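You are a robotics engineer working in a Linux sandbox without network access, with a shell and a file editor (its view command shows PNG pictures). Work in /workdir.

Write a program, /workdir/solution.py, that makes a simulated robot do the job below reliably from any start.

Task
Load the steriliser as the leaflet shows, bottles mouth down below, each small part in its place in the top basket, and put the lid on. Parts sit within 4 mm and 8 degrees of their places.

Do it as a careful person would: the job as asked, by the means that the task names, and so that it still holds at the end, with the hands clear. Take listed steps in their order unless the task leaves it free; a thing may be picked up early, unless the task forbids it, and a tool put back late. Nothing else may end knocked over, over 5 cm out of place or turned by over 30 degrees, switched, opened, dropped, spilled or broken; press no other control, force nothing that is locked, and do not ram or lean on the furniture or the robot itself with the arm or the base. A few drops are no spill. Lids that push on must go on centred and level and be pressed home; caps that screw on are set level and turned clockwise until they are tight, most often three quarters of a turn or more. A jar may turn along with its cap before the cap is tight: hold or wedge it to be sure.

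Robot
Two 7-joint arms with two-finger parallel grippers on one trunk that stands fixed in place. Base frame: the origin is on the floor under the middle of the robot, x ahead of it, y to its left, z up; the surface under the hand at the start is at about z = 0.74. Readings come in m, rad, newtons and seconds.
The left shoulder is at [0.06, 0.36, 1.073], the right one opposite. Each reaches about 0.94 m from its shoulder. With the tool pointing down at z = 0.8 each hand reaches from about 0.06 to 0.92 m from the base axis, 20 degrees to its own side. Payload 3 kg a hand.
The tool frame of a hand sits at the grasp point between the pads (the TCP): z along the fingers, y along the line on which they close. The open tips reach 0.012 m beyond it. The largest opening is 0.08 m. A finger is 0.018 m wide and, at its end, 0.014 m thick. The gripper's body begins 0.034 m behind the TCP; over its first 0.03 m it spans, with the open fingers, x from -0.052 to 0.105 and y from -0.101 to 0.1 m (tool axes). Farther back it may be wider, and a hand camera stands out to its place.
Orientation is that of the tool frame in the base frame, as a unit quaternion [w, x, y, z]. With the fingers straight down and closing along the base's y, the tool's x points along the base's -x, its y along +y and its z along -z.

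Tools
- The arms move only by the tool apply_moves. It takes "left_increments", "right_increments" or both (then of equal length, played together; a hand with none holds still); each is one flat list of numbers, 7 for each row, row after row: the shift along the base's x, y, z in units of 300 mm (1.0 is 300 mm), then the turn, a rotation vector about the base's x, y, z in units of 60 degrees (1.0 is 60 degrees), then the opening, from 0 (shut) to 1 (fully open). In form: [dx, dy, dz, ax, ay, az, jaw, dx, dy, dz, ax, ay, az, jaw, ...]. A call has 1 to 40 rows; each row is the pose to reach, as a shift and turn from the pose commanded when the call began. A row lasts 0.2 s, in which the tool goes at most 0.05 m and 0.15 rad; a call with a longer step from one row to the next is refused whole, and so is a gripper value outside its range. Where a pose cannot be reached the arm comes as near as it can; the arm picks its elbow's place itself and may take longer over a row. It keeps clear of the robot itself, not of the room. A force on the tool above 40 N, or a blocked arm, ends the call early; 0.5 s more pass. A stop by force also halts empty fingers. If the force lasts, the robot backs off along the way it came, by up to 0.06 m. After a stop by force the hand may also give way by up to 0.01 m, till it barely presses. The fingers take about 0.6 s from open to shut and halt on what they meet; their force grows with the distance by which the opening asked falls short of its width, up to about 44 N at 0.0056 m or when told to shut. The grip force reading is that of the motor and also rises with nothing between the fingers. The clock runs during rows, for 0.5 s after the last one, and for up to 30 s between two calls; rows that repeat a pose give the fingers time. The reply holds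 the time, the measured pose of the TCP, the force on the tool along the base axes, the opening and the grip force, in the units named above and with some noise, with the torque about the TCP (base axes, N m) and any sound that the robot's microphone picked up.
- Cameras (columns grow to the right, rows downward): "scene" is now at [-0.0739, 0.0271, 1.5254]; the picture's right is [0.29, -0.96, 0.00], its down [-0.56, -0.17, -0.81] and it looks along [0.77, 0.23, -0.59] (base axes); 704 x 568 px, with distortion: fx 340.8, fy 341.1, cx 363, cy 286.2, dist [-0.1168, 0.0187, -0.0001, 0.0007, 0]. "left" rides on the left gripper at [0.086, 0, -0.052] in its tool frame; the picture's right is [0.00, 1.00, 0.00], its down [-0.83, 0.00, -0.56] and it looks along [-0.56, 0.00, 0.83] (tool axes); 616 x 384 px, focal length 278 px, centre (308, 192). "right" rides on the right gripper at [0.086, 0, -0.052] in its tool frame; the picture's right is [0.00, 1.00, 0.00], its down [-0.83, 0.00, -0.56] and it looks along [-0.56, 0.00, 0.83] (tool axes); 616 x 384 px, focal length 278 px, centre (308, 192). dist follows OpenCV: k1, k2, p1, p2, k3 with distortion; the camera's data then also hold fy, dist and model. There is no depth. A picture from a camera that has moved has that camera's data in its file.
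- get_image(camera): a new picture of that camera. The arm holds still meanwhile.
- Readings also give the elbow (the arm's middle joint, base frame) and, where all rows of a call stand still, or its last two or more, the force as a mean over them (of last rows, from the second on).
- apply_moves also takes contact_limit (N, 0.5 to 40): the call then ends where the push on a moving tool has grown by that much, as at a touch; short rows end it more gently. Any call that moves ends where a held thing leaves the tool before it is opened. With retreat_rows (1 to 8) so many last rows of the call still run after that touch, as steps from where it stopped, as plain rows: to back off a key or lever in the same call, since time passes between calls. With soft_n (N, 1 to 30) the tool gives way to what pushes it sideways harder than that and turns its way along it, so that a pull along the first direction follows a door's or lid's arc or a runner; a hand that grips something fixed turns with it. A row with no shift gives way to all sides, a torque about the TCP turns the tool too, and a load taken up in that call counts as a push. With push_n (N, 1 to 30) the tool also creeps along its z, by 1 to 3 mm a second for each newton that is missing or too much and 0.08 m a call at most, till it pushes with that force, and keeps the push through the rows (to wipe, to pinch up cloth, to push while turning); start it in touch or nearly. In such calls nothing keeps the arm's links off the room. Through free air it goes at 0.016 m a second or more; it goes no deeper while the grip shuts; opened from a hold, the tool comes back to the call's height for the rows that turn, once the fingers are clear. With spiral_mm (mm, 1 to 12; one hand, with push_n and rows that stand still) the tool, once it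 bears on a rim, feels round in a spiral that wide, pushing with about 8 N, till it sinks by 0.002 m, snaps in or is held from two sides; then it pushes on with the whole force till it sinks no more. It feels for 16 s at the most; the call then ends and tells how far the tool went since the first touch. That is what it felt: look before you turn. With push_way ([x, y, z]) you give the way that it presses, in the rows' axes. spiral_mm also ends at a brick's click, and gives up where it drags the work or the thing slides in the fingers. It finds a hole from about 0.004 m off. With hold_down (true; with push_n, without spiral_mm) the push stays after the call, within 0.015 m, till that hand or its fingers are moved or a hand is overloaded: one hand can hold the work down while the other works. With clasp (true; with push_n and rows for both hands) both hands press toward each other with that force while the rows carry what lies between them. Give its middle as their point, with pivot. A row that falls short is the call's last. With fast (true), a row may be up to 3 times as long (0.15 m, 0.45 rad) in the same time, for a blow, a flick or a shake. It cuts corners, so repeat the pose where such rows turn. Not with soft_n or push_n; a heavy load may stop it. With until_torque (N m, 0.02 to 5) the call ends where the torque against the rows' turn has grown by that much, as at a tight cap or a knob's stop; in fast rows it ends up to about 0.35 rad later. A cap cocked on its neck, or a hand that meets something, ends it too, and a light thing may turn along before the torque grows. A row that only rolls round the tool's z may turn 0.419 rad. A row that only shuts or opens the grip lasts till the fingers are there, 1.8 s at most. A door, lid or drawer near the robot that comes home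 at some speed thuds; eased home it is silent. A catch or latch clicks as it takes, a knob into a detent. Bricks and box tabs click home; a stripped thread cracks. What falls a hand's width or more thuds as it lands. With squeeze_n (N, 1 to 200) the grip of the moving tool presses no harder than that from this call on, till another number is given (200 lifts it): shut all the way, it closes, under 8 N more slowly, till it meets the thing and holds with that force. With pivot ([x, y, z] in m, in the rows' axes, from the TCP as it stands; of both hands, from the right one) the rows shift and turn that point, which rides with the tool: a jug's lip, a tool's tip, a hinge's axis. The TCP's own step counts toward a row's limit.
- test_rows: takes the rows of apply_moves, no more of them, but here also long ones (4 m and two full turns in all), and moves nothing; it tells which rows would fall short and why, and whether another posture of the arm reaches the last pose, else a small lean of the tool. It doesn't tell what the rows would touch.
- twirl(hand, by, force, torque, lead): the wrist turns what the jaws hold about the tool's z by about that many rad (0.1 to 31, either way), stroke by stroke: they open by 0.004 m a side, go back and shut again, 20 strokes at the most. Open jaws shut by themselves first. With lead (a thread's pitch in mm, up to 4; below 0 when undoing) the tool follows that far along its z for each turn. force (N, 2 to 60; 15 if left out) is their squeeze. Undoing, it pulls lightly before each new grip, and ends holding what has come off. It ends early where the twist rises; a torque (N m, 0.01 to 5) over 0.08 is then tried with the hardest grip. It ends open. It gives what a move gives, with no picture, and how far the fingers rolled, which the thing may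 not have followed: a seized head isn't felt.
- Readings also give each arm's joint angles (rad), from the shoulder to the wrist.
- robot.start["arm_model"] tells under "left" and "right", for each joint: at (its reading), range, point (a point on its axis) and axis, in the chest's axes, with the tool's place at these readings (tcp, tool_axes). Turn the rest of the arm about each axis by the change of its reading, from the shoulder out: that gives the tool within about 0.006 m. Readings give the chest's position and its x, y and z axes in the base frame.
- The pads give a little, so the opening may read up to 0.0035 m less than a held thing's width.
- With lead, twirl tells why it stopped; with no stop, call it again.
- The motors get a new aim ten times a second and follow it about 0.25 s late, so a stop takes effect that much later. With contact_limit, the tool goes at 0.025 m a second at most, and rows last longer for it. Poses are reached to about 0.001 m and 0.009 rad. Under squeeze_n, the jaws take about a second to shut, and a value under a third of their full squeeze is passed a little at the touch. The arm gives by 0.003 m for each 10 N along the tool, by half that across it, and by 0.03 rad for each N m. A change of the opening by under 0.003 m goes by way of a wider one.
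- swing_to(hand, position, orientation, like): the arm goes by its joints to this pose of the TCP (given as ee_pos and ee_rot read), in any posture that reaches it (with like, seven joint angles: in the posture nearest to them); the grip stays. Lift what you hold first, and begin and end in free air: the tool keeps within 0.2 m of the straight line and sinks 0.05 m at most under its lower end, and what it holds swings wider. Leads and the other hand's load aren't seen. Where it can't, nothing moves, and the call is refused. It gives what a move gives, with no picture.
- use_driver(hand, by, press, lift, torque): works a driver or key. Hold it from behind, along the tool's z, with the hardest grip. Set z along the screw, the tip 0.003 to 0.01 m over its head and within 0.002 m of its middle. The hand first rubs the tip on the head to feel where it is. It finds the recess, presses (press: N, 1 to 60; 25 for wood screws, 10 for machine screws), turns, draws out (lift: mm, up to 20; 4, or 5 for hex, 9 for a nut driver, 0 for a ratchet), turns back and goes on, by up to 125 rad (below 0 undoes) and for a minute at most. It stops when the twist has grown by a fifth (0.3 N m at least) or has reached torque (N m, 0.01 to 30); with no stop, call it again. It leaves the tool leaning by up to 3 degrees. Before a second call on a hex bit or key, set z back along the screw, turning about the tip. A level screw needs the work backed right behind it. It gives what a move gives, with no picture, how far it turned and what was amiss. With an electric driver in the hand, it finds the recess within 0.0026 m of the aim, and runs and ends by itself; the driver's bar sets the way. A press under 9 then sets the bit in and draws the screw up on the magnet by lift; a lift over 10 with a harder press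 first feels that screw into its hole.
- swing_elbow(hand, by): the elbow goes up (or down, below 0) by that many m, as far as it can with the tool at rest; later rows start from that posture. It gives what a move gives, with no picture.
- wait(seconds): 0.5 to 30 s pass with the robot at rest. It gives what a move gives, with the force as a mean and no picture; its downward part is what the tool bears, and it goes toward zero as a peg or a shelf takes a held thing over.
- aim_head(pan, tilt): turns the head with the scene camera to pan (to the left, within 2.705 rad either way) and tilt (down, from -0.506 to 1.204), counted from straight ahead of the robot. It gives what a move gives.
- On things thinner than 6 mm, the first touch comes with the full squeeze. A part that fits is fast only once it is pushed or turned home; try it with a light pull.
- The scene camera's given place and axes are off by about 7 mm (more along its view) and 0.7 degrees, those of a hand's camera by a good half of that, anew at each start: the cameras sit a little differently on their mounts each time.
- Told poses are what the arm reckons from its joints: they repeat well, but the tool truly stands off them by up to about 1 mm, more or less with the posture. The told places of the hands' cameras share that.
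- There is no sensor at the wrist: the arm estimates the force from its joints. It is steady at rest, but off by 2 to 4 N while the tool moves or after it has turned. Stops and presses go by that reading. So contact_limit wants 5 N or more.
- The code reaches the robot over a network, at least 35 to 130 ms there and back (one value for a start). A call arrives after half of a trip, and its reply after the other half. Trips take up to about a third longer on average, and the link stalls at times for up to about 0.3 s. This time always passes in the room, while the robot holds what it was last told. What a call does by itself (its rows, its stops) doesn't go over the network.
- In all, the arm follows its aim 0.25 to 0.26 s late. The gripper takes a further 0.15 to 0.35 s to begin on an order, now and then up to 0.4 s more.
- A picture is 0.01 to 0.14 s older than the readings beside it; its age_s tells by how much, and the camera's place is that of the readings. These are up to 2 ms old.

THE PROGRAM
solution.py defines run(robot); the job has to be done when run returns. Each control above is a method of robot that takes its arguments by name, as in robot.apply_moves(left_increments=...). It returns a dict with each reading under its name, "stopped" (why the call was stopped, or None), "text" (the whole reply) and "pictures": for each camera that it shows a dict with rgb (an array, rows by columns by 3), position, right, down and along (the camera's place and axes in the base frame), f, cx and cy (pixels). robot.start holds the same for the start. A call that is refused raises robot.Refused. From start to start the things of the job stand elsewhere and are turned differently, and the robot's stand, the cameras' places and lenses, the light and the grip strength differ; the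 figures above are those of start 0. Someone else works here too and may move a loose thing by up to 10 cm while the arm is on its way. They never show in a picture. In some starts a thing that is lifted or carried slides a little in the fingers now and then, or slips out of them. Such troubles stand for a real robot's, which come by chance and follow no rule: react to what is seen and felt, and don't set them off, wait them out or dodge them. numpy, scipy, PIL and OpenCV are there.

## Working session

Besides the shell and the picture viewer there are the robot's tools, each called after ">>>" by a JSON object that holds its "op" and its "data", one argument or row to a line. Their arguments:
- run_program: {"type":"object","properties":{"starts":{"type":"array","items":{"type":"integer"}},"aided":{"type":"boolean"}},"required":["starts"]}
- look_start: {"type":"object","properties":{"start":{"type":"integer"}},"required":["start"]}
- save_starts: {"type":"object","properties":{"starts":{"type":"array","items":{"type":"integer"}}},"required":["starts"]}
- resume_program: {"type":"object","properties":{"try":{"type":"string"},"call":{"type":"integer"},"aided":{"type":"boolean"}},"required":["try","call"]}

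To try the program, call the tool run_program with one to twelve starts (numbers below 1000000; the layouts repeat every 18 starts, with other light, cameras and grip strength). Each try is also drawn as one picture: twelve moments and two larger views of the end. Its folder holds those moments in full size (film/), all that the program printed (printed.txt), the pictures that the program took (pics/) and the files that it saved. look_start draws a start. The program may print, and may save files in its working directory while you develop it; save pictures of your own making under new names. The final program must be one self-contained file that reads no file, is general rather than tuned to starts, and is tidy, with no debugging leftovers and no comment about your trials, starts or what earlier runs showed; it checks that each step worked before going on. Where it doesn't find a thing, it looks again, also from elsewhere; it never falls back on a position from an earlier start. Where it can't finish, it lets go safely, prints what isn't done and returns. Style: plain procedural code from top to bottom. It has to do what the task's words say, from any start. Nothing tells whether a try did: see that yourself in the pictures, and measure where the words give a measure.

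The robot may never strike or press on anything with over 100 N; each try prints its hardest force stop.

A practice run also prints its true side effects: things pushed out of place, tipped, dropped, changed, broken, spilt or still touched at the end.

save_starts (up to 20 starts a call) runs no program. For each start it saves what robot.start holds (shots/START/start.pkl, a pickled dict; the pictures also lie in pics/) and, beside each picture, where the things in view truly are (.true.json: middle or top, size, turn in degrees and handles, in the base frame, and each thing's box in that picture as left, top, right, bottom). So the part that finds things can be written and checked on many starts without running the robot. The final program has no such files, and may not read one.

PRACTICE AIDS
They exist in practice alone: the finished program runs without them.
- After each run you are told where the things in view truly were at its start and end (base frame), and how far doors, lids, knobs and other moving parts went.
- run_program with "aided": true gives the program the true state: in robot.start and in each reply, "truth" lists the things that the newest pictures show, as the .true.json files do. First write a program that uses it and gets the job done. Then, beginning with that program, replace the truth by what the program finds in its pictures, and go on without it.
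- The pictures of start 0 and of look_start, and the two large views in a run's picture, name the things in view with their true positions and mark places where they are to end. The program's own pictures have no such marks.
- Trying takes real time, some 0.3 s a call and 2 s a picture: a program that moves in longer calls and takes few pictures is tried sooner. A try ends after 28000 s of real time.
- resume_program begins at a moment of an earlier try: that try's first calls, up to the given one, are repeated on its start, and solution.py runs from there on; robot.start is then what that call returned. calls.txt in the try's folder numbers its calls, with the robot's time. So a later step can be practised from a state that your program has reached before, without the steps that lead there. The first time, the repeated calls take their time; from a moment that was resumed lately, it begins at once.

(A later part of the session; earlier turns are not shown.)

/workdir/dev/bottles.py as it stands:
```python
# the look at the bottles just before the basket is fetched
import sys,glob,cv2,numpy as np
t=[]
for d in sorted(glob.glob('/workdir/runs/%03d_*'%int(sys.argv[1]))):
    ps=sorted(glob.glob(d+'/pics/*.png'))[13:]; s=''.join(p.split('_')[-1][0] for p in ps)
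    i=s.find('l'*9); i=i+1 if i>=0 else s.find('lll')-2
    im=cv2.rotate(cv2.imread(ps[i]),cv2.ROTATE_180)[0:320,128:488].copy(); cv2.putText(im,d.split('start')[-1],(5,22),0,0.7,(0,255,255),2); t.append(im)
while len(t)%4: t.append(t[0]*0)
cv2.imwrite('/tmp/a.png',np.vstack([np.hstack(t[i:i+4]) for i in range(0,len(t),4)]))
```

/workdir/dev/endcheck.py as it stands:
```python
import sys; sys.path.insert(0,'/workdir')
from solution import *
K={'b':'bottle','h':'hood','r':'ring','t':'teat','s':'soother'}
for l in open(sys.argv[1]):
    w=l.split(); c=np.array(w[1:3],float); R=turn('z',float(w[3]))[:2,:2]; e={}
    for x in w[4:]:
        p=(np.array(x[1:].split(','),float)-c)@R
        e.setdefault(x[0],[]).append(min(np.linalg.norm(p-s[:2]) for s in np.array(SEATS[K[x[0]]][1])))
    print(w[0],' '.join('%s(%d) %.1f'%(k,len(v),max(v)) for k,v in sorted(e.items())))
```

View /tmp/a.png

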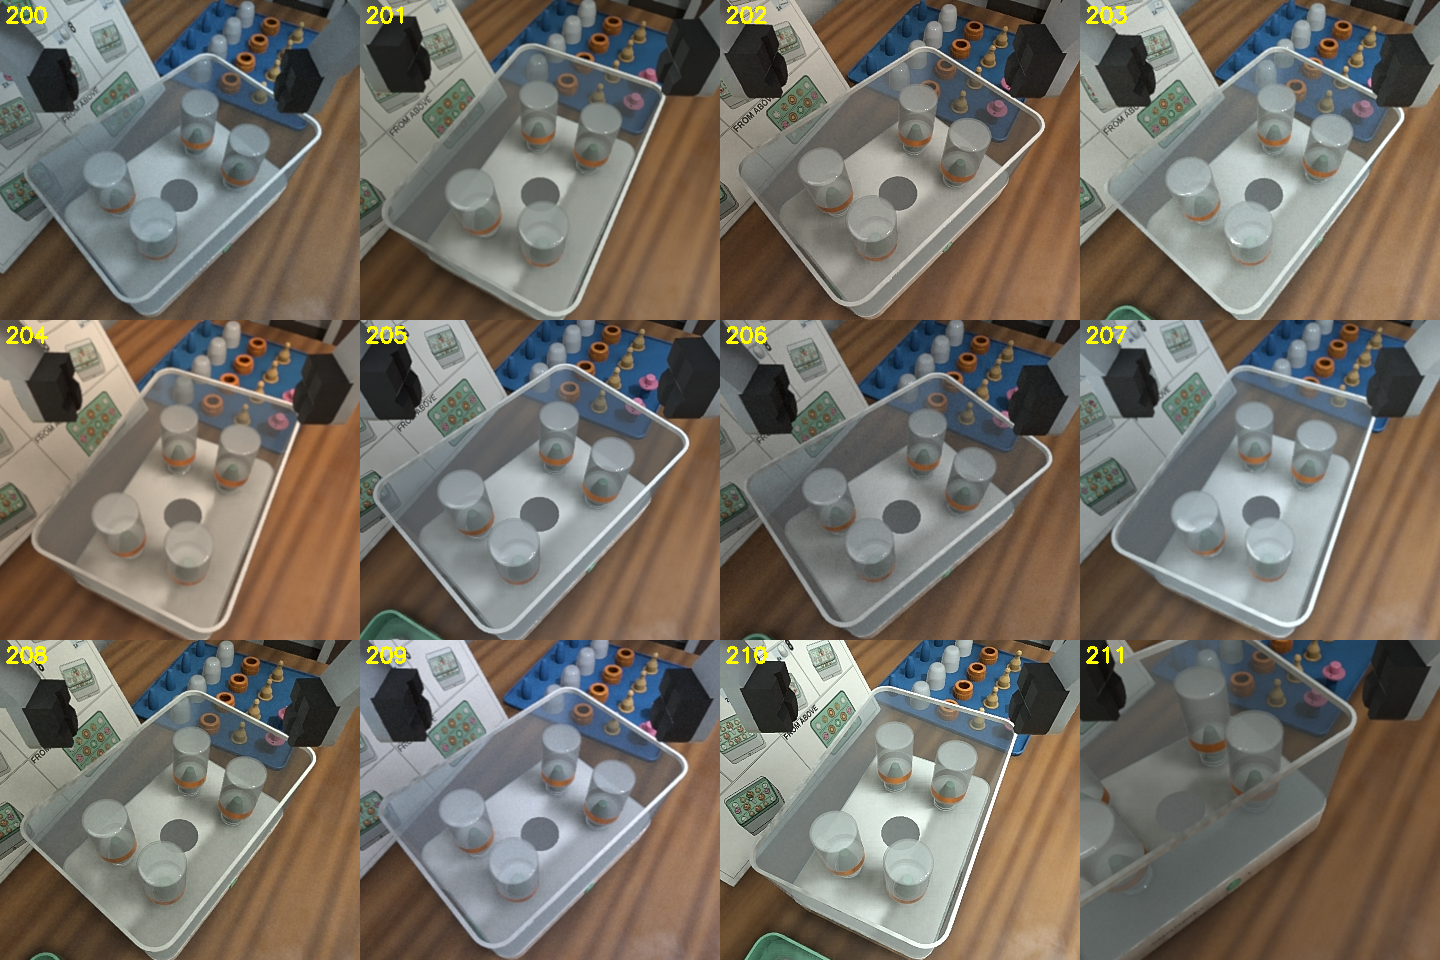

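>>> {"op": "run_program", "data": {
  "starts": [212,213,214,215,216,217,5414,5415,5416,5417,5418,5419]
}}

```text
start 212: the program ran to its end; ended at 585 s after 257 calls; force stops 0; side effects: none; picture: runs/022_start212/film.png
truly, at the start (base frame, m): steriliser base middle [0.636, 0.029, 0.818], turned -73.0 degrees; washed bottle middle [0.828, -0.212, 0.794], turned -90.0 degrees; washed hood middle [0.764, -0.212, 0.765], turned -90.0 degrees; washed ring middle [0.7, -0.212, 0.754], turned -90.0 degrees; latex teat middle [0.636, -0.212, 0.763], turned -90.0 degrees; washed bottle middle [0.828, -0.284, 0.794], turned -90.0 degrees; washed hood middle [0.764, -0.284, 0.765], turned -90.0 degrees; washed ring middle [0.7, -0.284, 0.754], turned -90.0 degrees; latex teat middle [0.636, -0.284, 0.763], turned -90.0 degrees; washed bottle middle [0.828, -0.356, 0.794], turned -90.0 degrees; washed hood middle [0.764, -0.356, 0.765], turned -90.0 degrees; washed ring middle [0.7, -0.356, 0.754], turned -90.0 degrees; latex teat middle [0.636, -0.356, 0.763], turned -90.0 degrees; washed bottle middle [0.828, -0.428, 0.794], turned -90.0 degrees; washed hood middle [0.764, -0.428, 0.765], turned -90.0 degrees; washed ring middle [0.7, -0.428, 0.754], turned -90.0 degrees
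truly, at the end (base frame, m): steriliser base middle [0.636, 0.029, 0.818], turned -73.0 degrees; washed bottle middle [0.62, -0.052, 0.836], turned -93.0 degrees; washed hood middle [0.614, -0.087, 0.915], turned -93.0 degrees; washed ring middle [0.583, 0.011, 0.904], turned -44.0 degrees; latex teat middle [0.599, -0.038, 0.913], turned -102.0 degrees; washed hood middle [0.551, 0.111, 0.915], turned -93.0 degrees; washed ring middle [0.621, 0.078, 0.904], turned -63.0 degrees; latex teat middle [0.567, 0.061, 0.913], turned -93.0 degrees; washed hood middle [0.721, -0.055, 0.915], turned -93.0 degrees; washed ring middle [0.691, 0.044, 0.904], turned -103.0 degrees; latex teat middle [0.705, -0.006, 0.913], turned -83.0 degrees; washed bottle middle [0.695, -0.028, 0.836], turned -93.0 degrees; washed hood middle [0.659, 0.143, 0.915], turned -94.0 degrees; washed ring middle [0.651, -0.021, 0.904], turned -93.0 degrees; latex teat middle [0.675, 0.094, 0.913], turned -93.0 degrees; dummy middle [0.606, 0.127, 0.916], turned -73.0 degrees
The steriliser is loaded and its lid is on.

start 213: the program ran to its end; ended at 607 s after 261 calls; force stops 0; side effects: none; picture: runs/022_start213/film.png
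truly, at the start (base frame, m): steriliser base middle [0.618, -0.076, 0.818], turned -80.0 degrees; washed bottle middle [0.828, -0.312, 0.794], turned -90.0 degrees; washed hood middle [0.764, -0.312, 0.765], turned -90.0 degrees; washed ring middle [0.7, -0.312, 0.754], turned -90.0 degrees; latex teat middle [0.636, -0.312, 0.763], turned -90.0 degrees; washed bottle middle [0.828, -0.384, 0.794], turned -90.0 degrees; washed hood middle [0.764, -0.384, 0.765], turned -90.0 degrees; washed ring middle [0.7, -0.384, 0.754], turned -90.0 degrees; latex teat middle [0.636, -0.384, 0.763], turned -90.0 degrees; washed bottle middle [0.828, -0.456, 0.794], turned -90.0 degrees; washed hood middle [0.764, -0.456, 0.765], turned -90.0 degrees; washed ring middle [0.7, -0.456, 0.754], turned -90.0 degrees; latex teat middle [0.636, -0.456, 0.763], turned -90.0 degrees; washed bottle middle [0.828, -0.528, 0.794], turned -90.0 degrees; washed hood middle [0.764, -0.528, 0.765], turned -90.0 degrees; washed ring middle [0.7, -0.528, 0.754], turned -90.0 degrees
truly, at the end (base frame, m): steriliser base middle [0.618, -0.076, 0.818], turned -80.0 degrees; washed bottle middle [0.671, -0.141, 0.836], turned -90.0 degrees; washed hood middle [0.58, -0.188, 0.915], turned -99.0 degrees; washed ring middle [0.562, -0.086, 0.904], turned -70.0 degrees; latex teat middle [0.571, -0.137, 0.913], turned -140.0 degrees; washed hood middle [0.691, -0.169, 0.915], turned -100.0 degrees; washed ring middle [0.609, -0.026, 0.904], turned -70.0 degrees; latex teat middle [0.553, -0.035, 0.913], turned -90.0 degrees; washed bottle middle [0.567, -0.012, 0.836], turned -91.0 degrees; washed hood middle [0.545, 0.016, 0.915], turned -91.0 degrees; washed ring middle [0.673, -0.068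, 0.904], turned -90.0 degrees; latex teat middle [0.664, -0.016, 0.913], turned -90.0 degrees; washed bottle middle [0.591, -0.154, 0.836], turned -91.0 degrees; washed hood middle [0.655, 0.036, 0.915], turned -100.0 degrees; washed ring middle [0.626, -0.127, 0.904], turned -91.0 degrees; latex teat middle [0.681, -0.118, 0.913], turned -90.0 degrees
The steriliser is loaded and its lid is on.

start 214: the program ran to its end; ended at 586 s after 259 calls; force stops 0; side effects: none; picture: runs/022_start214/film.png
truly, at the start (base frame, m): steriliser base middle [0.614, 0.018, 0.818], turned -85.0 degrees; washed bottle middle [0.828, -0.212, 0.794], turned -90.0 degrees; washed hood middle [0.764, -0.212, 0.765], turned -90.0 degrees; washed ring middle [0.7, -0.212, 0.754], turned -90.0 degrees; latex teat middle [0.636, -0.212, 0.763], turned -90.0 degrees; washed bottle middle [0.828, -0.284, 0.794], turned -90.0 degrees; washed hood middle [0.764, -0.284, 0.765], turned -90.0 degrees; washed ring middle [0.7, -0.284, 0.754], turned -90.0 degrees; latex teat middle [0.636, -0.284, 0.763], turned -90.0 degrees; washed bottle middle [0.828, -0.356, 0.794], turned -90.0 degrees; washed hood middle [0.764, -0.356, 0.765], turned -90.0 degrees; washed ring middle [0.7, -0.356, 0.754], turned -90.0 degrees; latex teat middle [0.636, -0.356, 0.763], turned -90.0 degrees; washed bottle middle [0.828, -0.428, 0.794], turned -90.0 degrees; washed hood middle [0.764, -0.428, 0.765], turned -90.0 degrees; washed ring middle [0.7, -0.428, 0.754], turned -90.0 degrees
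truly, at the end (base frame, m): steriliser base middle [0.614, 0.018, 0.818], turned -85.0 degrees; washed bottle middle [0.581, -0.058, 0.836], turned -86.0 degrees; washed hood middle [0.567, -0.091, 0.915], turned -95.0 degrees; washed ring middle [0.559, 0.013, 0.904], turned -75.0 degrees; latex teat middle [0.563, -0.039, 0.913], turned -145.0 degrees; washed bottle middle [0.661, -0.052, 0.836], turned -85.0 degrees; washed hood middle [0.55, 0.116, 0.915], turned -86.0 degrees; washed ring middle [0.611, 0.069, 0.904], turned -75.0 degrees; latex teat middle [0.676, -0.03, 0.913], turned -106.0 degrees; washed hood middle [0.678, -0.082, 0.915], turned -86.0 degrees; washed ring middle [0.67, 0.022, 0.904], turned -85.0 degrees; latex teat middle [0.666, 0.074, 0.913], turned -85.0 degrees; washed bottle middle [0.568, 0.087, 0.836], turned -86.0 degrees; washed hood middle [0.661, 0.127, 0.915], turned -85.0 degrees; washed ring middle [0.62, -0.034, 0.904], turned -85.0 degrees; latex teat middle [0.555, 0.064, 0.913], turned -75.0 degrees
The steriliser is loaded and its lid is on.

start 215: the program ran to its end; ended at 595 s after 257 calls; force stops 0; side effects: none; picture: runs/022_start215/film.png
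truly, at the start (base frame, m): steriliser base middle [0.684, 0.027, 0.818], turned -82.0 degrees; washed bottle middle [0.863, -0.254, 0.794], turned -89.0 degrees; washed hood middle [0.799, -0.256, 0.765], turned -89.0 degrees; washed ring middle [0.735, -0.257, 0.754], turned -89.0 degrees; latex teat middle [0.671, -0.259, 0.763], turned -89.0 degrees; washed bottle middle [0.864, -0.326, 0.794], turned -89.0 degrees; washed hood middle [0.8, -0.328, 0.765], turned -89.0 degrees; washed ring middle [0.736, -0.329, 0.754], turned -89.0 degrees; latex teat middle [0.673, -0.331, 0.763], turned -89.0 degrees; washed bottle middle [0.866, -0.398, 0.794], turned -89.0 degrees; washed hood middle [0.802, -0.4, 0.765], turned -89.0 degrees; washed ring middle [0.738, -0.401, 0.754], turned -89.0 degrees; latex teat middle [0.674, -0.403, 0.763], turned -89.0 degrees; washed bottle middle [0.868, -0.47, 0.794], turned -89.0 degrees; washed hood middle [0.804, -0.472, 0.765], turned -89.0 degrees; washed ring middle [0.74, -0.473, 0.754], turned -89.0 degrees
truly, at the end (base frame, m): steriliser base middle [0.684, 0.027, 0.818], turned -82.0 degrees; washed bottle middle [0.735, -0.039, 0.836], turned -92.0 degrees; washed hood middle [0.757, -0.067, 0.915], turned -96.0 degrees; washed ring middle [0.631, 0.019, 0.904], turned -111.0 degrees; latex teat middle [0.637, -0.033, 0.913], turned -82.0 degrees; washed hood middle [0.615, 0.121, 0.915], turned -101.0 degrees; washed ring middle [0.677, 0.078, 0.904], turned -71.0 degrees; latex teat middle [0.623, 0.07, 0.913], turned -95.0 degrees; washed hood middle [0.644, -0.084, 0.915], turned -92.0 degrees; washed ring middle [0.741, 0.035, 0.904], turned -82.0 degrees; latex teat middle [0.747, -0.017, 0.913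], turned -103.0 degrees; washed bottle middle [0.655, -0.05, 0.836], turned -100.0 degrees; washed hood middle [0.724, 0.138, 0.915], turned -91.0 degrees; washed ring middle [0.693, -0.025, 0.904], turned -102.0 degrees; dummy middle [0.7, -0.077, 0.916], turned -81.0 degrees; dummy middle [0.669, 0.129, 0.916], turned -81.0 degrees
The steriliser is loaded and its lid is on.

start 216: the program ran to its end; ended at 674 s after 297 calls; force stops 0; side effects: none; picture: runs/022_start216/film.png
truly, at the start (base frame, m): steriliser base middle [0.606, 0.108, 0.818], turned -77.0 degrees; washed bottle middle [0.828, -0.112, 0.794], turned -90.0 degrees; washed hood middle [0.764, -0.112, 0.765], turned -90.0 degrees; washed ring middle [0.7, -0.112, 0.754], turned -90.0 degrees; latex teat middle [0.636, -0.112, 0.763], turned -90.0 degrees; washed bottle middle [0.828, -0.184, 0.794], turned -90.0 degrees; washed hood middle [0.764, -0.184, 0.765], turned -90.0 degrees; washed ring middle [0.7, -0.184, 0.754], turned -90.0 degrees; latex teat middle [0.636, -0.184, 0.763], turned -90.0 degrees; washed bottle middle [0.828, -0.256, 0.794], turned -90.0 degrees; washed hood middle [0.764, -0.256, 0.765], turned -90.0 degrees; washed ring middle [0.7, -0.256, 0.754], turned -90.0 degrees; latex teat middle [0.636, -0.256, 0.763], turned -90.0 degrees; washed bottle middle [0.828, -0.328, 0.794], turned -90.0 degrees; washed hood middle [0.764, -0.328, 0.765], turned -90.0 degrees; washed ring middle [0.7, -0.328, 0.754], turned -90.0 degrees
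truly, at the end (base frame, m): steriliser base middle [0.606, 0.108, 0.818], turned -77.0 degrees; washed hood middle [0.576, -0.006, 0.915], turned -87.0 degrees; washed ring middle [0.551, 0.095, 0.904], turned -56.0 degrees; latex teat middle [0.564, 0.045, 0.913], turned -127.0 degrees; washed hood middle [0.684, 0.019, 0.915], turned -97.0 degrees; washed ring middle [0.595, 0.158, 0.904], turned -67.0 degrees; latex teat middle [0.649, 0.171, 0.913], turned -97.0 degrees; washed bottle middle [0.662, 0.047, 0.836], turned -87.0 degrees; washed hood middle [0.528, 0.196, 0.915], turned -94.0 degrees; washed ring middle [0.662, 0.12, 0.904], turned -88.0 degrees; latex teat middle [0.54, 0.146, 0.913], turned -77.0 degrees; washed hood middle [0.637, 0.221, 0.915], turned -97.0 degrees; washed ring middle [0.619, 0.056, 0.904], turned -67.0 degrees; latex teat middle [0.673, 0.07, 0.913], turned -76.0 degrees; dummy middle [0.584, 0.209, 0.916], turned -77.0 degrees; dummy middle [0.63, 0.006, 0.916], turned -77.0 degrees
Looking again: a hood is no longer where it was
The steriliser is loaded and its lid is on.

start 217: the program ran to its end; ended at 632 s after 274 calls; force stops 0; side effects: none; picture: runs/022_start217/film.png
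truly, at the start (base frame, m): steriliser base middle [0.689, 0.071, 0.818], turned -89.0 degrees; washed bottle middle [0.86, -0.162, 0.794], turned -90.0 degrees; washed hood middle [0.796, -0.162, 0.765], turned -90.0 degrees; washed ring middle [0.732, -0.162, 0.754], turned -90.0 degrees; latex teat middle [0.668, -0.162, 0.763], turned -90.0 degrees; washed bottle middle [0.86, -0.234, 0.794], turned -90.0 degrees; washed hood middle [0.796, -0.234, 0.765], turned -90.0 degrees; washed ring middle [0.732, -0.234, 0.754], turned -90.0 degrees; latex teat middle [0.668, -0.234, 0.763], turned -90.0 degrees; washed bottle middle [0.861, -0.306, 0.794], turned -90.0 degrees; washed hood middle [0.797, -0.306, 0.765], turned -90.0 degrees; washed ring middle [0.733, -0.306, 0.754], turned -90.0 degrees; latex teat middle [0.669, -0.306, 0.763], turned -90.0 degrees; washed bottle middle [0.861, -0.378, 0.794], turned -90.0 degrees; washed hood middle [0.797, -0.378, 0.765], turned -90.0 degrees; washed ring middle [0.733, -0.378, 0.754], turned -90.0 degrees
truly, at the end (base frame, m): steriliser base middle [0.689, 0.071, 0.818], turned -89.0 degrees; washed bottle middle [0.65, -0.002, 0.836], turned -99.0 degrees; washed hood middle [0.634, -0.034, 0.915], turned -129.0 degrees; washed ring middle [0.634, 0.07, 0.904], turned -119.0 degrees; latex teat middle [0.633, 0.018, 0.913], turned -99.0 degrees; washed bottle middle [0.73, 0.0, 0.836], turned -129.0 degrees; washed hood middle [0.742, 0.176, 0.915], turned -9.0 degrees; washed ring middle [0.688, 0.123, 0.904], turned -50.0 degrees; latex teat middle [0.746, 0.02, 0.913], turned -90.0 degrees; washed hood middle [0.631, 0.173, 0.915], turned -49.0 degrees; washed ring middle [0.745, 0.072, 0.904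], turned -89.0 degrees; latex teat middle [0.632, 0.123, 0.913], turned -89.0 degrees; washed hood middle [0.746, -0.032, 0.915], turned -89.0 degrees; washed ring middle [0.69, 0.019, 0.904], turned -89.0 degrees; latex teat middle [0.744, 0.124, 0.913], turned -128.0 degrees; dummy middle [0.69, -0.032, 0.916], turned -89.0 degrees
Looking again: a bottle does not show on its seat
The steriliser is loaded and its lid is on.

start 5414: the program ran to its end; ended at 591 s after 257 calls; force stops 0; side effects: none; picture: runs/022_start5414/film.png
truly, at the start (base frame, m): steriliser base middle [0.636, 0.029, 0.818], turned -73.0 degrees; washed bottle middle [0.828, -0.212, 0.794], turned -90.0 degrees; washed hood middle [0.764, -0.212, 0.765], turned -90.0 degrees; washed ring middle [0.7, -0.212, 0.754], turned -90.0 degrees; latex teat middle [0.636, -0.212, 0.763], turned -90.0 degrees; washed bottle middle [0.828, -0.284, 0.794], turned -90.0 degrees; washed hood middle [0.764, -0.284, 0.765], turned -90.0 degrees; washed ring middle [0.7, -0.284, 0.754], turned -90.0 degrees; latex teat middle [0.636, -0.284, 0.763], turned -90.0 degrees; washed bottle middle [0.828, -0.356, 0.794], turned -90.0 degrees; washed hood middle [0.764, -0.356, 0.765], turned -90.0 degrees; washed ring middle [0.7, -0.356, 0.754], turned -90.0 degrees; latex teat middle [0.636, -0.356, 0.763], turned -90.0 degrees; washed bottle middle [0.828, -0.428, 0.794], turned -90.0 degrees; washed hood middle [0.764, -0.428, 0.765], turned -90.0 degrees; washed ring middle [0.7, -0.428, 0.754], turned -90.0 degrees
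truly, at the end (base frame, m): steriliser base middle [0.636, 0.029, 0.818], turned -73.0 degrees; washed bottle middle [0.619, -0.052, 0.836], turned -93.0 degrees; washed hood middle [0.613, -0.088, 0.915], turned -93.0 degrees; washed ring middle [0.582, 0.012, 0.904], turned -52.0 degrees; latex teat middle [0.674, 0.095, 0.913], turned -94.0 degrees; washed hood middle [0.72, -0.054, 0.915], turned -92.0 degrees; washed ring middle [0.621, 0.078, 0.904], turned -62.0 degrees; latex teat middle [0.566, 0.062, 0.913], turned -94.0 degrees; washed hood middle [0.55, 0.112, 0.915], turned -93.0 degrees; washed ring middle [0.691, 0.045, 0.904], turned -103.0 degrees; latex teat middle [0.704, -0.004, 0.913], turned -73.0 degrees; washed bottle middle [0.697, -0.028, 0.836], turned -93.0 degrees; washed hood middle [0.658, 0.145, 0.915], turned -94.0 degrees; washed ring middle [0.65, -0.021, 0.904], turned -93.0 degrees; latex teat middle [0.598, -0.038, 0.913], turned -103.0 degrees; dummy middle [0.605, 0.128, 0.916], turned -73.0 degrees
The steriliser is loaded and its lid is on.

start 5415: the program ran to its end; ended at 686 s after 282 calls; force stops 0; side effects: none; picture: runs/022_start5415/film.png
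truly, at the start (base frame, m): steriliser base middle [0.618, -0.076, 0.818], turned -80.0 degrees; washed bottle middle [0.828, -0.312, 0.794], turned -90.0 degrees; washed hood middle [0.764, -0.312, 0.765], turned -90.0 degrees; washed ring middle [0.7, -0.312, 0.754], turned -90.0 degrees; latex teat middle [0.636, -0.312, 0.763], turned -90.0 degrees; washed bottle middle [0.828, -0.384, 0.794], turned -90.0 degrees; washed hood middle [0.764, -0.384, 0.765], turned -90.0 degrees; washed ring middle [0.7, -0.384, 0.754], turned -90.0 degrees; latex teat middle [0.636, -0.384, 0.763], turned -90.0 degrees; washed bottle middle [0.828, -0.456, 0.794], turned -90.0 degrees; washed hood middle [0.764, -0.456, 0.765], turned -90.0 degrees; washed ring middle [0.7, -0.456, 0.754], turned -90.0 degrees; latex teat middle [0.636, -0.456, 0.763], turned -90.0 degrees; washed bottle middle [0.828, -0.528, 0.794], turned -90.0 degrees; washed hood middle [0.764, -0.528, 0.765], turned -90.0 degrees; washed ring middle [0.7, -0.528, 0.754], turned -90.0 degrees
truly, at the end (base frame, m): steriliser base middle [0.618, -0.076, 0.818], turned -80.0 degrees; washed bottle middle [0.67, -0.141, 0.836], turned -90.0 degrees; washed hood middle [0.58, -0.189, 0.915], turned -110.0 degrees; washed ring middle [0.563, -0.086, 0.904], turned -71.0 degrees; latex teat middle [0.572, -0.137, 0.913], turned -131.0 degrees; washed hood middle [0.691, -0.17, 0.915], turned -90.0 degrees; washed ring middle [0.61, -0.026, 0.904], turned -70.0 degrees; latex teat middle [0.682, -0.12, 0.913], turned -90.0 degrees; washed bottle middle [0.567, -0.013, 0.836], turned -91.0 degrees; washed hood middle [0.545, 0.015, 0.915], turned -91.0 degrees; washed ring middle [0.673, -0.068, 0.904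], turned -31.0 degrees; latex teat middle [0.666, -0.016, 0.913], turned -90.0 degrees; washed bottle middle [0.591, -0.154, 0.836], turned -90.0 degrees; washed hood middle [0.656, 0.035, 0.915], turned -90.0 degrees; washed ring middle [0.627, -0.129, 0.904], turned -80.0 degrees; latex teat middle [0.555, -0.036, 0.913], turned -90.0 degrees
Looking again: a basket is no longer where it was
Looking again: a lid slipped out of the fingers
The steriliser is loaded and its lid is on.

start 5416: the program ran to its end; ended at 597 s after 257 calls; force stops 0; side effects: none; picture: runs/022_start5416/film.png
truly, at the start (base frame, m): steriliser base middle [0.614, 0.018, 0.818], turned -85.0 degrees; washed bottle middle [0.828, -0.212, 0.794], turned -90.0 degrees; washed hood middle [0.764, -0.212, 0.765], turned -90.0 degrees; washed ring middle [0.7, -0.212, 0.754], turned -90.0 degrees; latex teat middle [0.636, -0.212, 0.763], turned -90.0 degrees; washed bottle middle [0.828, -0.284, 0.794], turned -90.0 degrees; washed hood middle [0.764, -0.284, 0.765], turned -90.0 degrees; washed ring middle [0.7, -0.284, 0.754], turned -90.0 degrees; latex teat middle [0.636, -0.284, 0.763], turned -90.0 degrees; washed bottle middle [0.828, -0.356, 0.794], turned -90.0 degrees; washed hood middle [0.764, -0.356, 0.765], turned -90.0 degrees; washed ring middle [0.7, -0.356, 0.754], turned -90.0 degrees; latex teat middle [0.636, -0.356, 0.763], turned -90.0 degrees; washed bottle middle [0.828, -0.428, 0.794], turned -90.0 degrees; washed hood middle [0.764, -0.428, 0.765], turned -90.0 degrees; washed ring middle [0.7, -0.428, 0.754], turned -90.0 degrees
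truly, at the end (base frame, m): steriliser base middle [0.614, 0.018, 0.818], turned -85.0 degrees; washed bottle middle [0.58, -0.058, 0.836], turned -86.0 degrees; washed hood middle [0.566, -0.09, 0.915], turned -96.0 degrees; washed ring middle [0.558, 0.013, 0.904], turned -81.0 degrees; latex teat middle [0.563, -0.039, 0.913], turned -146.0 degrees; washed bottle middle [0.66, -0.052, 0.836], turned -86.0 degrees; washed hood middle [0.549, 0.117, 0.915], turned -86.0 degrees; washed ring middle [0.609, 0.07, 0.904], turned -75.0 degrees; latex teat middle [0.553, 0.064, 0.913], turned -86.0 degrees; washed bottle middle [0.648, 0.092, 0.836], turned -82.0 degrees; washed hood middle [0.678, -0.081, 0.915], turned -86.0 degrees; washed ring middle [0.671, 0.022, 0.904], turned -85.0 degrees; latex teat middle [0.674, -0.03, 0.913], turned -86.0 degrees; washed bottle middle [0.568, 0.086, 0.836], turned -86.0 degrees; washed hood middle [0.661, 0.125, 0.915], turned -95.0 degrees; washed ring middle [0.618, -0.035, 0.904], turned -85.0 degrees
The steriliser is loaded and its lid is on.

start 5417: the program ran to its end; ended at 607 s after 259 calls; force stops 0; side effects: none; picture: runs/022_start5417/film.png
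truly, at the start (base frame, m): steriliser base middle [0.684, 0.027, 0.818], turned -82.0 degrees; washed bottle middle [0.863, -0.254, 0.794], turned -89.0 degrees; washed hood middle [0.799, -0.256, 0.765], turned -89.0 degrees; washed ring middle [0.735, -0.257, 0.754], turned -89.0 degrees; latex teat middle [0.671, -0.259, 0.763], turned -89.0 degrees; washed bottle middle [0.864, -0.326, 0.794], turned -89.0 degrees; washed hood middle [0.8, -0.328, 0.765], turned -89.0 degrees; washed ring middle [0.736, -0.329, 0.754], turned -89.0 degrees; latex teat middle [0.673, -0.331, 0.763], turned -89.0 degrees; washed bottle middle [0.866, -0.398, 0.794], turned -89.0 degrees; washed hood middle [0.802, -0.4, 0.765], turned -89.0 degrees; washed ring middle [0.738, -0.401, 0.754], turned -89.0 degrees; latex teat middle [0.674, -0.403, 0.763], turned -89.0 degrees; washed bottle middle [0.868, -0.47, 0.794], turned -89.0 degrees; washed hood middle [0.804, -0.472, 0.765], turned -89.0 degrees; washed ring middle [0.74, -0.473, 0.754], turned -89.0 degrees
truly, at the end (base frame, m): steriliser base middle [0.684, 0.027, 0.818], turned -82.0 degrees; washed bottle middle [0.736, -0.039, 0.836], turned -91.0 degrees; washed hood middle [0.755, -0.068, 0.915], turned -101.0 degrees; washed ring middle [0.631, 0.018, 0.904], turned -101.0 degrees; latex teat middle [0.638, -0.033, 0.913], turned -82.0 degrees; washed bottle middle [0.714, 0.105, 0.836], turned -91.0 degrees; washed hood middle [0.615, 0.121, 0.915], turned -92.0 degrees; washed ring middle [0.677, 0.079, 0.904], turned -71.0 degrees; latex teat middle [0.622, 0.069, 0.913], turned -92.0 degrees; washed hood middle [0.645, -0.084, 0.915], turned -92.0 degrees; washed ring middle [0.741, 0.035, 0.904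], turned -92.0 degrees; latex teat middle [0.749, -0.017, 0.913], turned -91.0 degrees; washed bottle middle [0.656, -0.05, 0.836], turned -82.0 degrees; washed hood middle [0.725, 0.138, 0.915], turned -92.0 degrees; washed ring middle [0.692, -0.024, 0.904], turned -81.0 degrees; latex teat middle [0.734, 0.086, 0.913], turned -142.0 degrees
The steriliser is loaded and its lid is on.

start 5418: the program ran to its end; ended at 624 s after 267 calls; force stops 0; side effects: none; picture: runs/022_start5418/film.png
truly, at the start (base frame, m): steriliser base middle [0.606, 0.108, 0.818], turned -77.0 degrees; washed bottle middle [0.828, -0.112, 0.794], turned -90.0 degrees; washed hood middle [0.764, -0.112, 0.765], turned -90.0 degrees; washed ring middle [0.7, -0.112, 0.754], turned -90.0 degrees; latex teat middle [0.636, -0.112, 0.763], turned -90.0 degrees; washed bottle middle [0.828, -0.184, 0.794], turned -90.0 degrees; washed hood middle [0.764, -0.184, 0.765], turned -90.0 degrees; washed ring middle [0.7, -0.184, 0.754], turned -90.0 degrees; latex teat middle [0.636, -0.184, 0.763], turned -90.0 degrees; washed bottle middle [0.828, -0.256, 0.794], turned -90.0 degrees; washed hood middle [0.764, -0.256, 0.765], turned -90.0 degrees; washed ring middle [0.7, -0.256, 0.754], turned -90.0 degrees; latex teat middle [0.636, -0.256, 0.763], turned -90.0 degrees; washed bottle middle [0.828, -0.328, 0.794], turned -90.0 degrees; washed hood middle [0.764, -0.328, 0.765], turned -90.0 degrees; washed ring middle [0.7, -0.328, 0.754], turned -90.0 degrees
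truly, at the end (base frame, m): steriliser base middle [0.606, 0.108, 0.818], turned -77.0 degrees; washed hood middle [0.576, -0.007, 0.915], turned -97.0 degrees; washed ring middle [0.552, 0.095, 0.904], turned -67.0 degrees; latex teat middle [0.564, 0.044, 0.913], turned -117.0 degrees; washed hood middle [0.529, 0.196, 0.915], turned -86.0 degrees; washed ring middle [0.595, 0.158, 0.904], turned -66.0 degrees; latex teat middle [0.54, 0.145, 0.913], turned -87.0 degrees; washed bottle middle [0.662, 0.048, 0.836], turned -87.0 degrees; washed hood middle [0.685, 0.018, 0.915], turned -97.0 degrees; washed ring middle [0.662, 0.119, 0.904], turned -147.0 degrees; latex teat middle [0.649, 0.171, 0.913], turned -97.0 degrees; washed hood middle [0.637, 0.221, 0.915], turned -97.0 degrees; washed ring middle [0.619, 0.057, 0.904], turned -97.0 degrees; latex teat middle [0.674, 0.069, 0.913], turned -93.0 degrees; dummy middle [0.583, 0.208, 0.916], turned -77.0 degrees; dummy middle [0.631, 0.006, 0.916], turned -77.0 degrees
Looking again: a teat is no longer where it was
The steriliser is loaded and its lid is on.

start 5419: the program ran to its end; ended at 611 s after 259 calls; force stops 0; side effects: none; picture: runs/022_start5419/film.png
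truly, at the start (base frame, m): steriliser base middle [0.689, 0.071, 0.818], turned -89.0 degrees; washed bottle middle [0.86, -0.162, 0.794], turned -90.0 degrees; washed hood middle [0.796, -0.162, 0.765], turned -90.0 degrees; washed ring middle [0.732, -0.162, 0.754], turned -90.0 degrees; latex teat middle [0.668, -0.162, 0.763], turned -90.0 degrees; washed bottle middle [0.86, -0.234, 0.794], turned -90.0 degrees; washed hood middle [0.796, -0.234, 0.765], turned -90.0 degrees; washed ring middle [0.732, -0.234, 0.754], turned -90.0 degrees; latex teat middle [0.668, -0.234, 0.763], turned -90.0 degrees; washed bottle middle [0.86, -0.306, 0.794], turned -90.0 degrees; washed hood middle [0.796, -0.306, 0.765], turned -90.0 degrees; washed ring middle [0.732, -0.306, 0.754], turned -90.0 degrees; latex teat middle [0.668, -0.306, 0.763], turned -90.0 degrees; washed bottle middle [0.86, -0.378, 0.794], turned -90.0 degrees; washed hood middle [0.796, -0.378, 0.765], turned -90.0 degrees; washed ring middle [0.732, -0.378, 0.754], turned -90.0 degrees
truly, at the end (base frame, m): steriliser base middle [0.689, 0.071, 0.818], turned -89.0 degrees; washed bottle middle [0.651, -0.002, 0.836], turned -108.0 degrees; washed hood middle [0.636, -0.034, 0.915], turned -129.0 degrees; washed ring middle [0.634, 0.069, 0.904], turned -69.0 degrees; latex teat middle [0.635, 0.018, 0.913], turned -99.0 degrees; washed bottle middle [0.731, -0.001, 0.836], turned -89.0 degrees; washed hood middle [0.744, 0.176, 0.915], turned -19.0 degrees; washed ring middle [0.688, 0.123, 0.904], turned -49.0 degrees; latex teat middle [0.747, 0.02, 0.913], turned -89.0 degrees; washed bottle middle [0.648, 0.142, 0.836], turned -89.0 degrees; washed hood middle [0.631, 0.173,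 0.915], turned -49.0 degrees; washed ring middle [0.746, 0.072, 0.904], turned -88.0 degrees; latex teat middle [0.633, 0.122, 0.913], turned -89.0 degrees; washed bottle middle [0.728, 0.145, 0.836], turned -89.0 degrees; washed hood middle [0.747, -0.032, 0.915], turned -89.0 degrees; washed ring middle [0.691, 0.018, 0.904], turned -89.0 degrees
The steriliser is loaded and its lid is on.
```

```bash
cd /workdir && cmp solution.py backup/final_v1.py && cmp solution.py runs/022_start5419/solution.py && echo same && cat > dev/ends22.txt <<'E'
212 636 29 -73 b620,-52 h614,-87 r583,11 t599,-38 h551,111 r621,78 t567,61 h721,-55 r691,44 t705,-6 b695,-28 h659,143 r651,-21 t675,94 s606,127
213 618 -76 -80 b671,-141 h580,-188 r562,-86 t571,-137 h691,-169 r609,-26 t553,-35 b567,-12 h545,16 r673,-68 t664,-16 b591,-154 h655,36 r626,-127 t681,-118
214 614 18 -85 b581,-58 h567,-91 r559,13 t563,-39 b661,-52 h550,116 r611,69 t676,-30 h678,-82 r670,22 t666,74 b568,87 h661,127 r620,-34 t555,64
215 684 27 -82 b735,-39 h757,-67 r631,19 t637,-33 h615,121 r677,78 t623,70 h644,-84 r741,35 t747,-17 b655,-50 h724,138 r693,-25 s700,-77 s669,129
216 606 108 -77 h576,-6 r551,95 t564,45 h684,19 r595,158 t649,171 b662,47 h528,196 r662,120 t540,146 h637,221 r619,56 t673,70 s584,209 s630,6
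217 689 71 -89 b650,-2 h634,-34 r634,70 t633,18 b730,0 h742,176 r688,123 t746,20 h631,173 r745,72 t632,123 h746,-32 r690,19 t744,124 s690,-32
5414 636 29 -73 b619,-52 h613,-88 r582,12 t674,95 h720,-54 r621,78 t566,62 h550,112 r691,45 t704,-4 b697,-28 h658,145 r650,-21 t598,-38 s605,128
5415 618 -76 -80 b670,-141 h580,-189 r563,-86 t572,-137 h691,-170 r610,-26 t682,-120 b567,-13 h545,15 r673,-68 t666,-16 b591,-154 h656,35 r627,-129 t555,-36
5416 614 18 -85 b580,-58 h566,-90 r558,13 t563,-39 b660,-52 h549,117 r609,70 t553,64 b648,92 h678,-81 r671,22 t674,-30 b568,86 h661,125 r618,-35
5417 684 27 -82 b736,-39 h755,-68 r631,18 t638,-33 b714,105 h615,121 r677,79 t622,69 h645,-84 r741,35 t749,-17 b656,-50 h725,138 r692,-24 t734,86
5418 606 108 -77 h576,-7 r552,95 t564,44 h529,196 r595,158 t540,145 b662,48 h685,18 r662,119 t649,171 h637,221 r619,57 t674,69 s583,208 s631,6
5419 689 71 -89 b651,-2 h636,-34 r634,69 t635,18 b731,-1 h744,176 r688,123 t747,20 b648,142 h631,173 r746,72 t633,122 b728,145 h747,-32 r691,18
E
python3 dev/endcheck.py dev/ends22.txt
python3 - <<'E'
import glob,cv2,numpy as np
t=[]
for d in sorted(glob.glob('/workdir/runs/022_*')):
    p=sorted(glob.glob(d+'/pics/*.png'))[-2]
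    im=cv2.rotate(cv2.imread(p),cv2.ROTATE_180)[20:350,98:518].copy(); cv2.putText(im,d.split('start')[-1],(5,22),0,0.7,(0,255,255),2); t.append(im)
cv2.imwrite('/tmp/b.png',np.vstack([np.hstack(t[i:i+3]) for i in range(0,12,3)]))
E
python3 dev/bottles.py 22
```

```text
same
212 b(2) 1.3 h(4) 1.8 r(4) 2.0 s(1) 1.5 t(4) 1.7
213 b(3) 1.5 h(4) 0.9 r(4) 1.7 t(4) 1.3
214 b(3) 2.0 h(4) 1.5 r(4) 1.7 t(4) 2.0
215 b(2) 1.4 h(4) 3.3 r(4) 2.5 s(2) 1.8 t(3) 1.8
216 b(1) 0.8 h(4) 1.2 r(4) 1.9 s(2) 1.4 t(4) 0.9
217 b(2) 0.4 h(4) 1.2 r(4) 1.0 s(1) 1.3 t(4) 1.0
5414 b(2) 1.7 h(4) 2.0 r(4) 1.5 s(1) 0.7 t(4) 1.3
5415 b(3) 1.3 h(4) 1.7 r(4) 1.8 t(4) 2.5
5416 b(4) 1.8 h(4) 1.5 r(4) 1.5 t(3) 1.1
5417 b(3) 2.4 h(4) 2.0 r(4) 2.7 t(4) 2.3
5418 b(1) 1.4 h(4) 1.6 r(4) 2.1 s(2) 1.7 t(4) 2.0
5419 b(4) 1.3 h(4) 1.2 r(4) 1.5 t(3) 1.1
```

View /tmp/b.png

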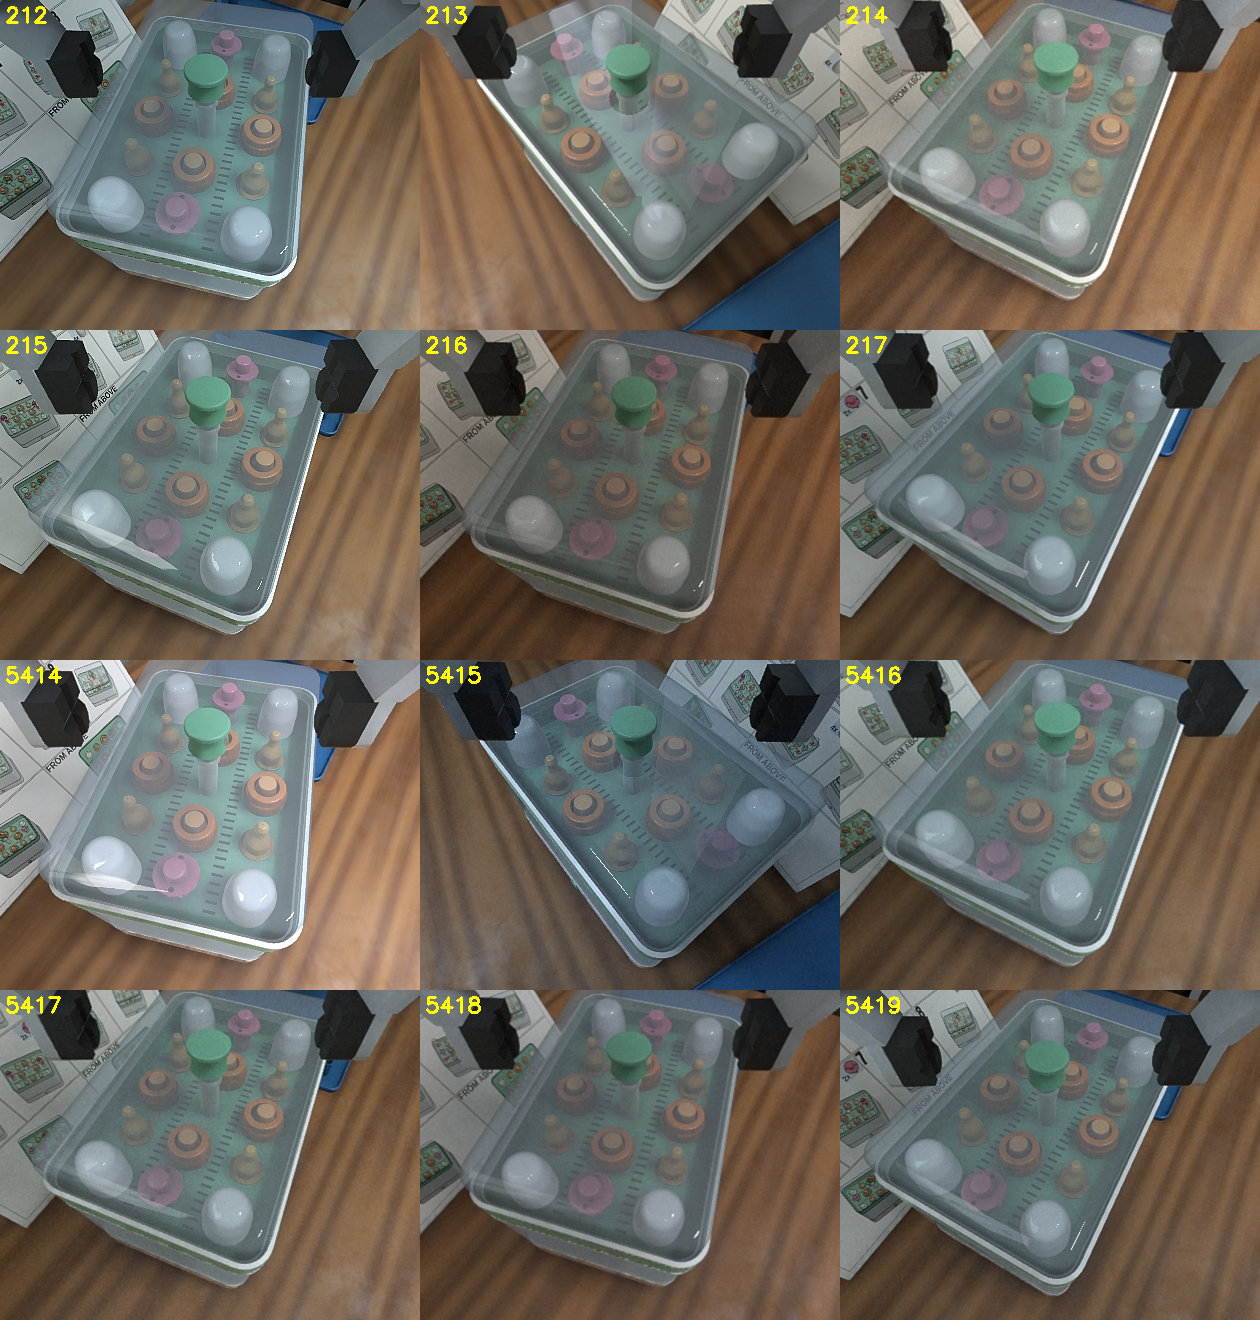

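View /tmp/a.png

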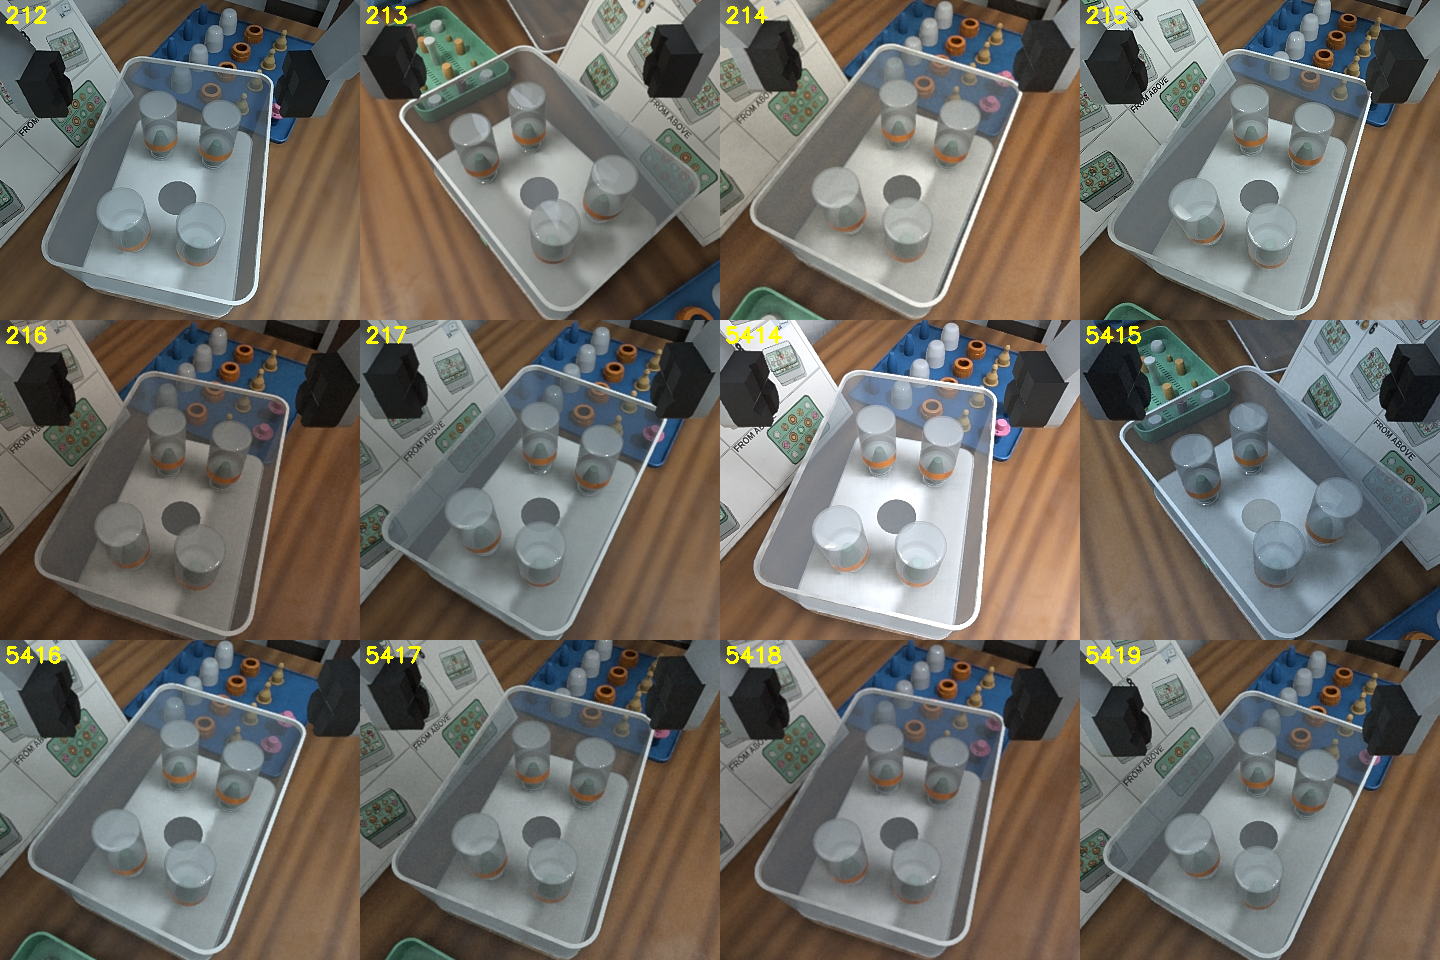

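```bash
cd /workdir && for s in 5415 216 5418 217; do echo "== $s"; ls runs/022_start$s/pics/*.png | xargs -n1 basename | sed 's/_left.png/L/;s/_right.png/R/;s/_scene.png/S/' | tr '\n' ' '; echo; done; echo == 200; ls runs/021_start200/pics/*.png | xargs -n1 basename | sed 's/_left.png/L/;s/_right.png/R/;s/_scene.png/S/' | tr '\n' ' '
```

```text
== 5415
000L 000R 000S 002L 005R 009R 012R 015R 018R 023L 026L 030L 033L 037R 043R 048R 051R 056R 061R 063R 068R 073R 075R 080R 085R 089R 091R 094R 097L 101L 103L 106L 109L 113L 118L 123R 125R 127R 130R 134R 138R 141R 145R 149R 152R 156R 160R 163R 167R 171R 174R 178R 182R 185R 189R 193R 195R 200R 204R 206R 211R 215R 217R 222R 226R 228R 232R 237R 239R 243R 247R 250R 254R 258R 260R 265R 269R 271R 275R 279R 283R 285R 287R 291L 299L 301L 303L 307L 311L 315L 319R 322R 324R 
== 216
000L 000R 000S 002L 004R 008R 011R 014R 017R 022L 025L 029L 032L 036R 042R 047R 050R 055R 060R 062R 067R 072R 074R 079R 084R 088R 093R 098L 100L 103L 105L 110L 114L 118L 120L 123L 126R 131R 135R 138R 142R 147R 149R 153R 158R 160R 164R 169R 171R 176R 180R 182R 187R 191R 193R 198R 202R 204R 208R 211R 215R 217R 221R 226R 228R 232R 236R 239R 243R 247R 249R 254R 258R 260R 262R 264R 267R 269R 273R 277R 279R 284R 288R 292L 294L 297L 300L 304L 309L 314L 316L 318L 320L 322L 326L 331L 334L 336L 338L 
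== 5418
000L 000R 000S 002L 004R 008R 011R 014R 017R 022L 025L 029L 032L 036R 042R 047R 050R 055R 060R 062R 067R 072R 074R 079R 084R 089L 091L 094L 096L 101L 105L 109L 111L 114L 117R 122R 124R 129R 131R 135R 140R 142R 147R 151R 153R 158R 162R 164R 167R 169R 171R 174R 178R 182R 185R 189R 193R 195R 200R 204R 206R 211R 215R 217R 222R 226R 228R 232R 237R 239R 243R 247R 250R 254R 258R 260R 265R 269R 271R 275R 279R 284L 286L 288L 292L 296L 300L 302L 304L 307L 
== 217
000L 000R 000S 002L 004R 008R 011R 014R 017R 022L 025L 029L 032L 036R 042R 047R 050R 055R 060R 062R 067R 072R 074R 079R 084R 088R 093R 097R 099R 101R 106L 109L 111L 113L 118L 122L 126L 128L 131L 134R 139R 143R 145R 150R 154R 156R 161R 165R 167R 172R 176R 178R 183R 187R 189R 194R 198R 200R 205R 209R 211R 215R 220R 222R 227R 232R 234R 238R 242R 245R 249R 253R 255R 260R 264R 267R 271R 276R 278R 282R 286R 291L 293L 295L 298L 303L 307L 309L 311L 313L 
== 200
000L 000R 000S 002L 004R 008R 011R 014R 017R 022L 025L 029L 032L 036R 042R 047R 050R 055R 060R 062R 067R 072R 074R 079R 084R 090L 093L 095L 098L 102L 107L 111L 113L 115L 119R 124R 128R 130R 135R 139R 142R 146R 150R 153R 157R 161R 164R 168R 172R 175R 179R 183R 186R 190R 194R 198R 202R 206R 209R 214R 218R 221R 225R 229R 231R 236R 240R 242R 247R 251R 253R 257R 262R 264R 268R 272R 277L 279L 281L 285L 289L 294L 299L 305L 309L 311L 313L 315L 
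```

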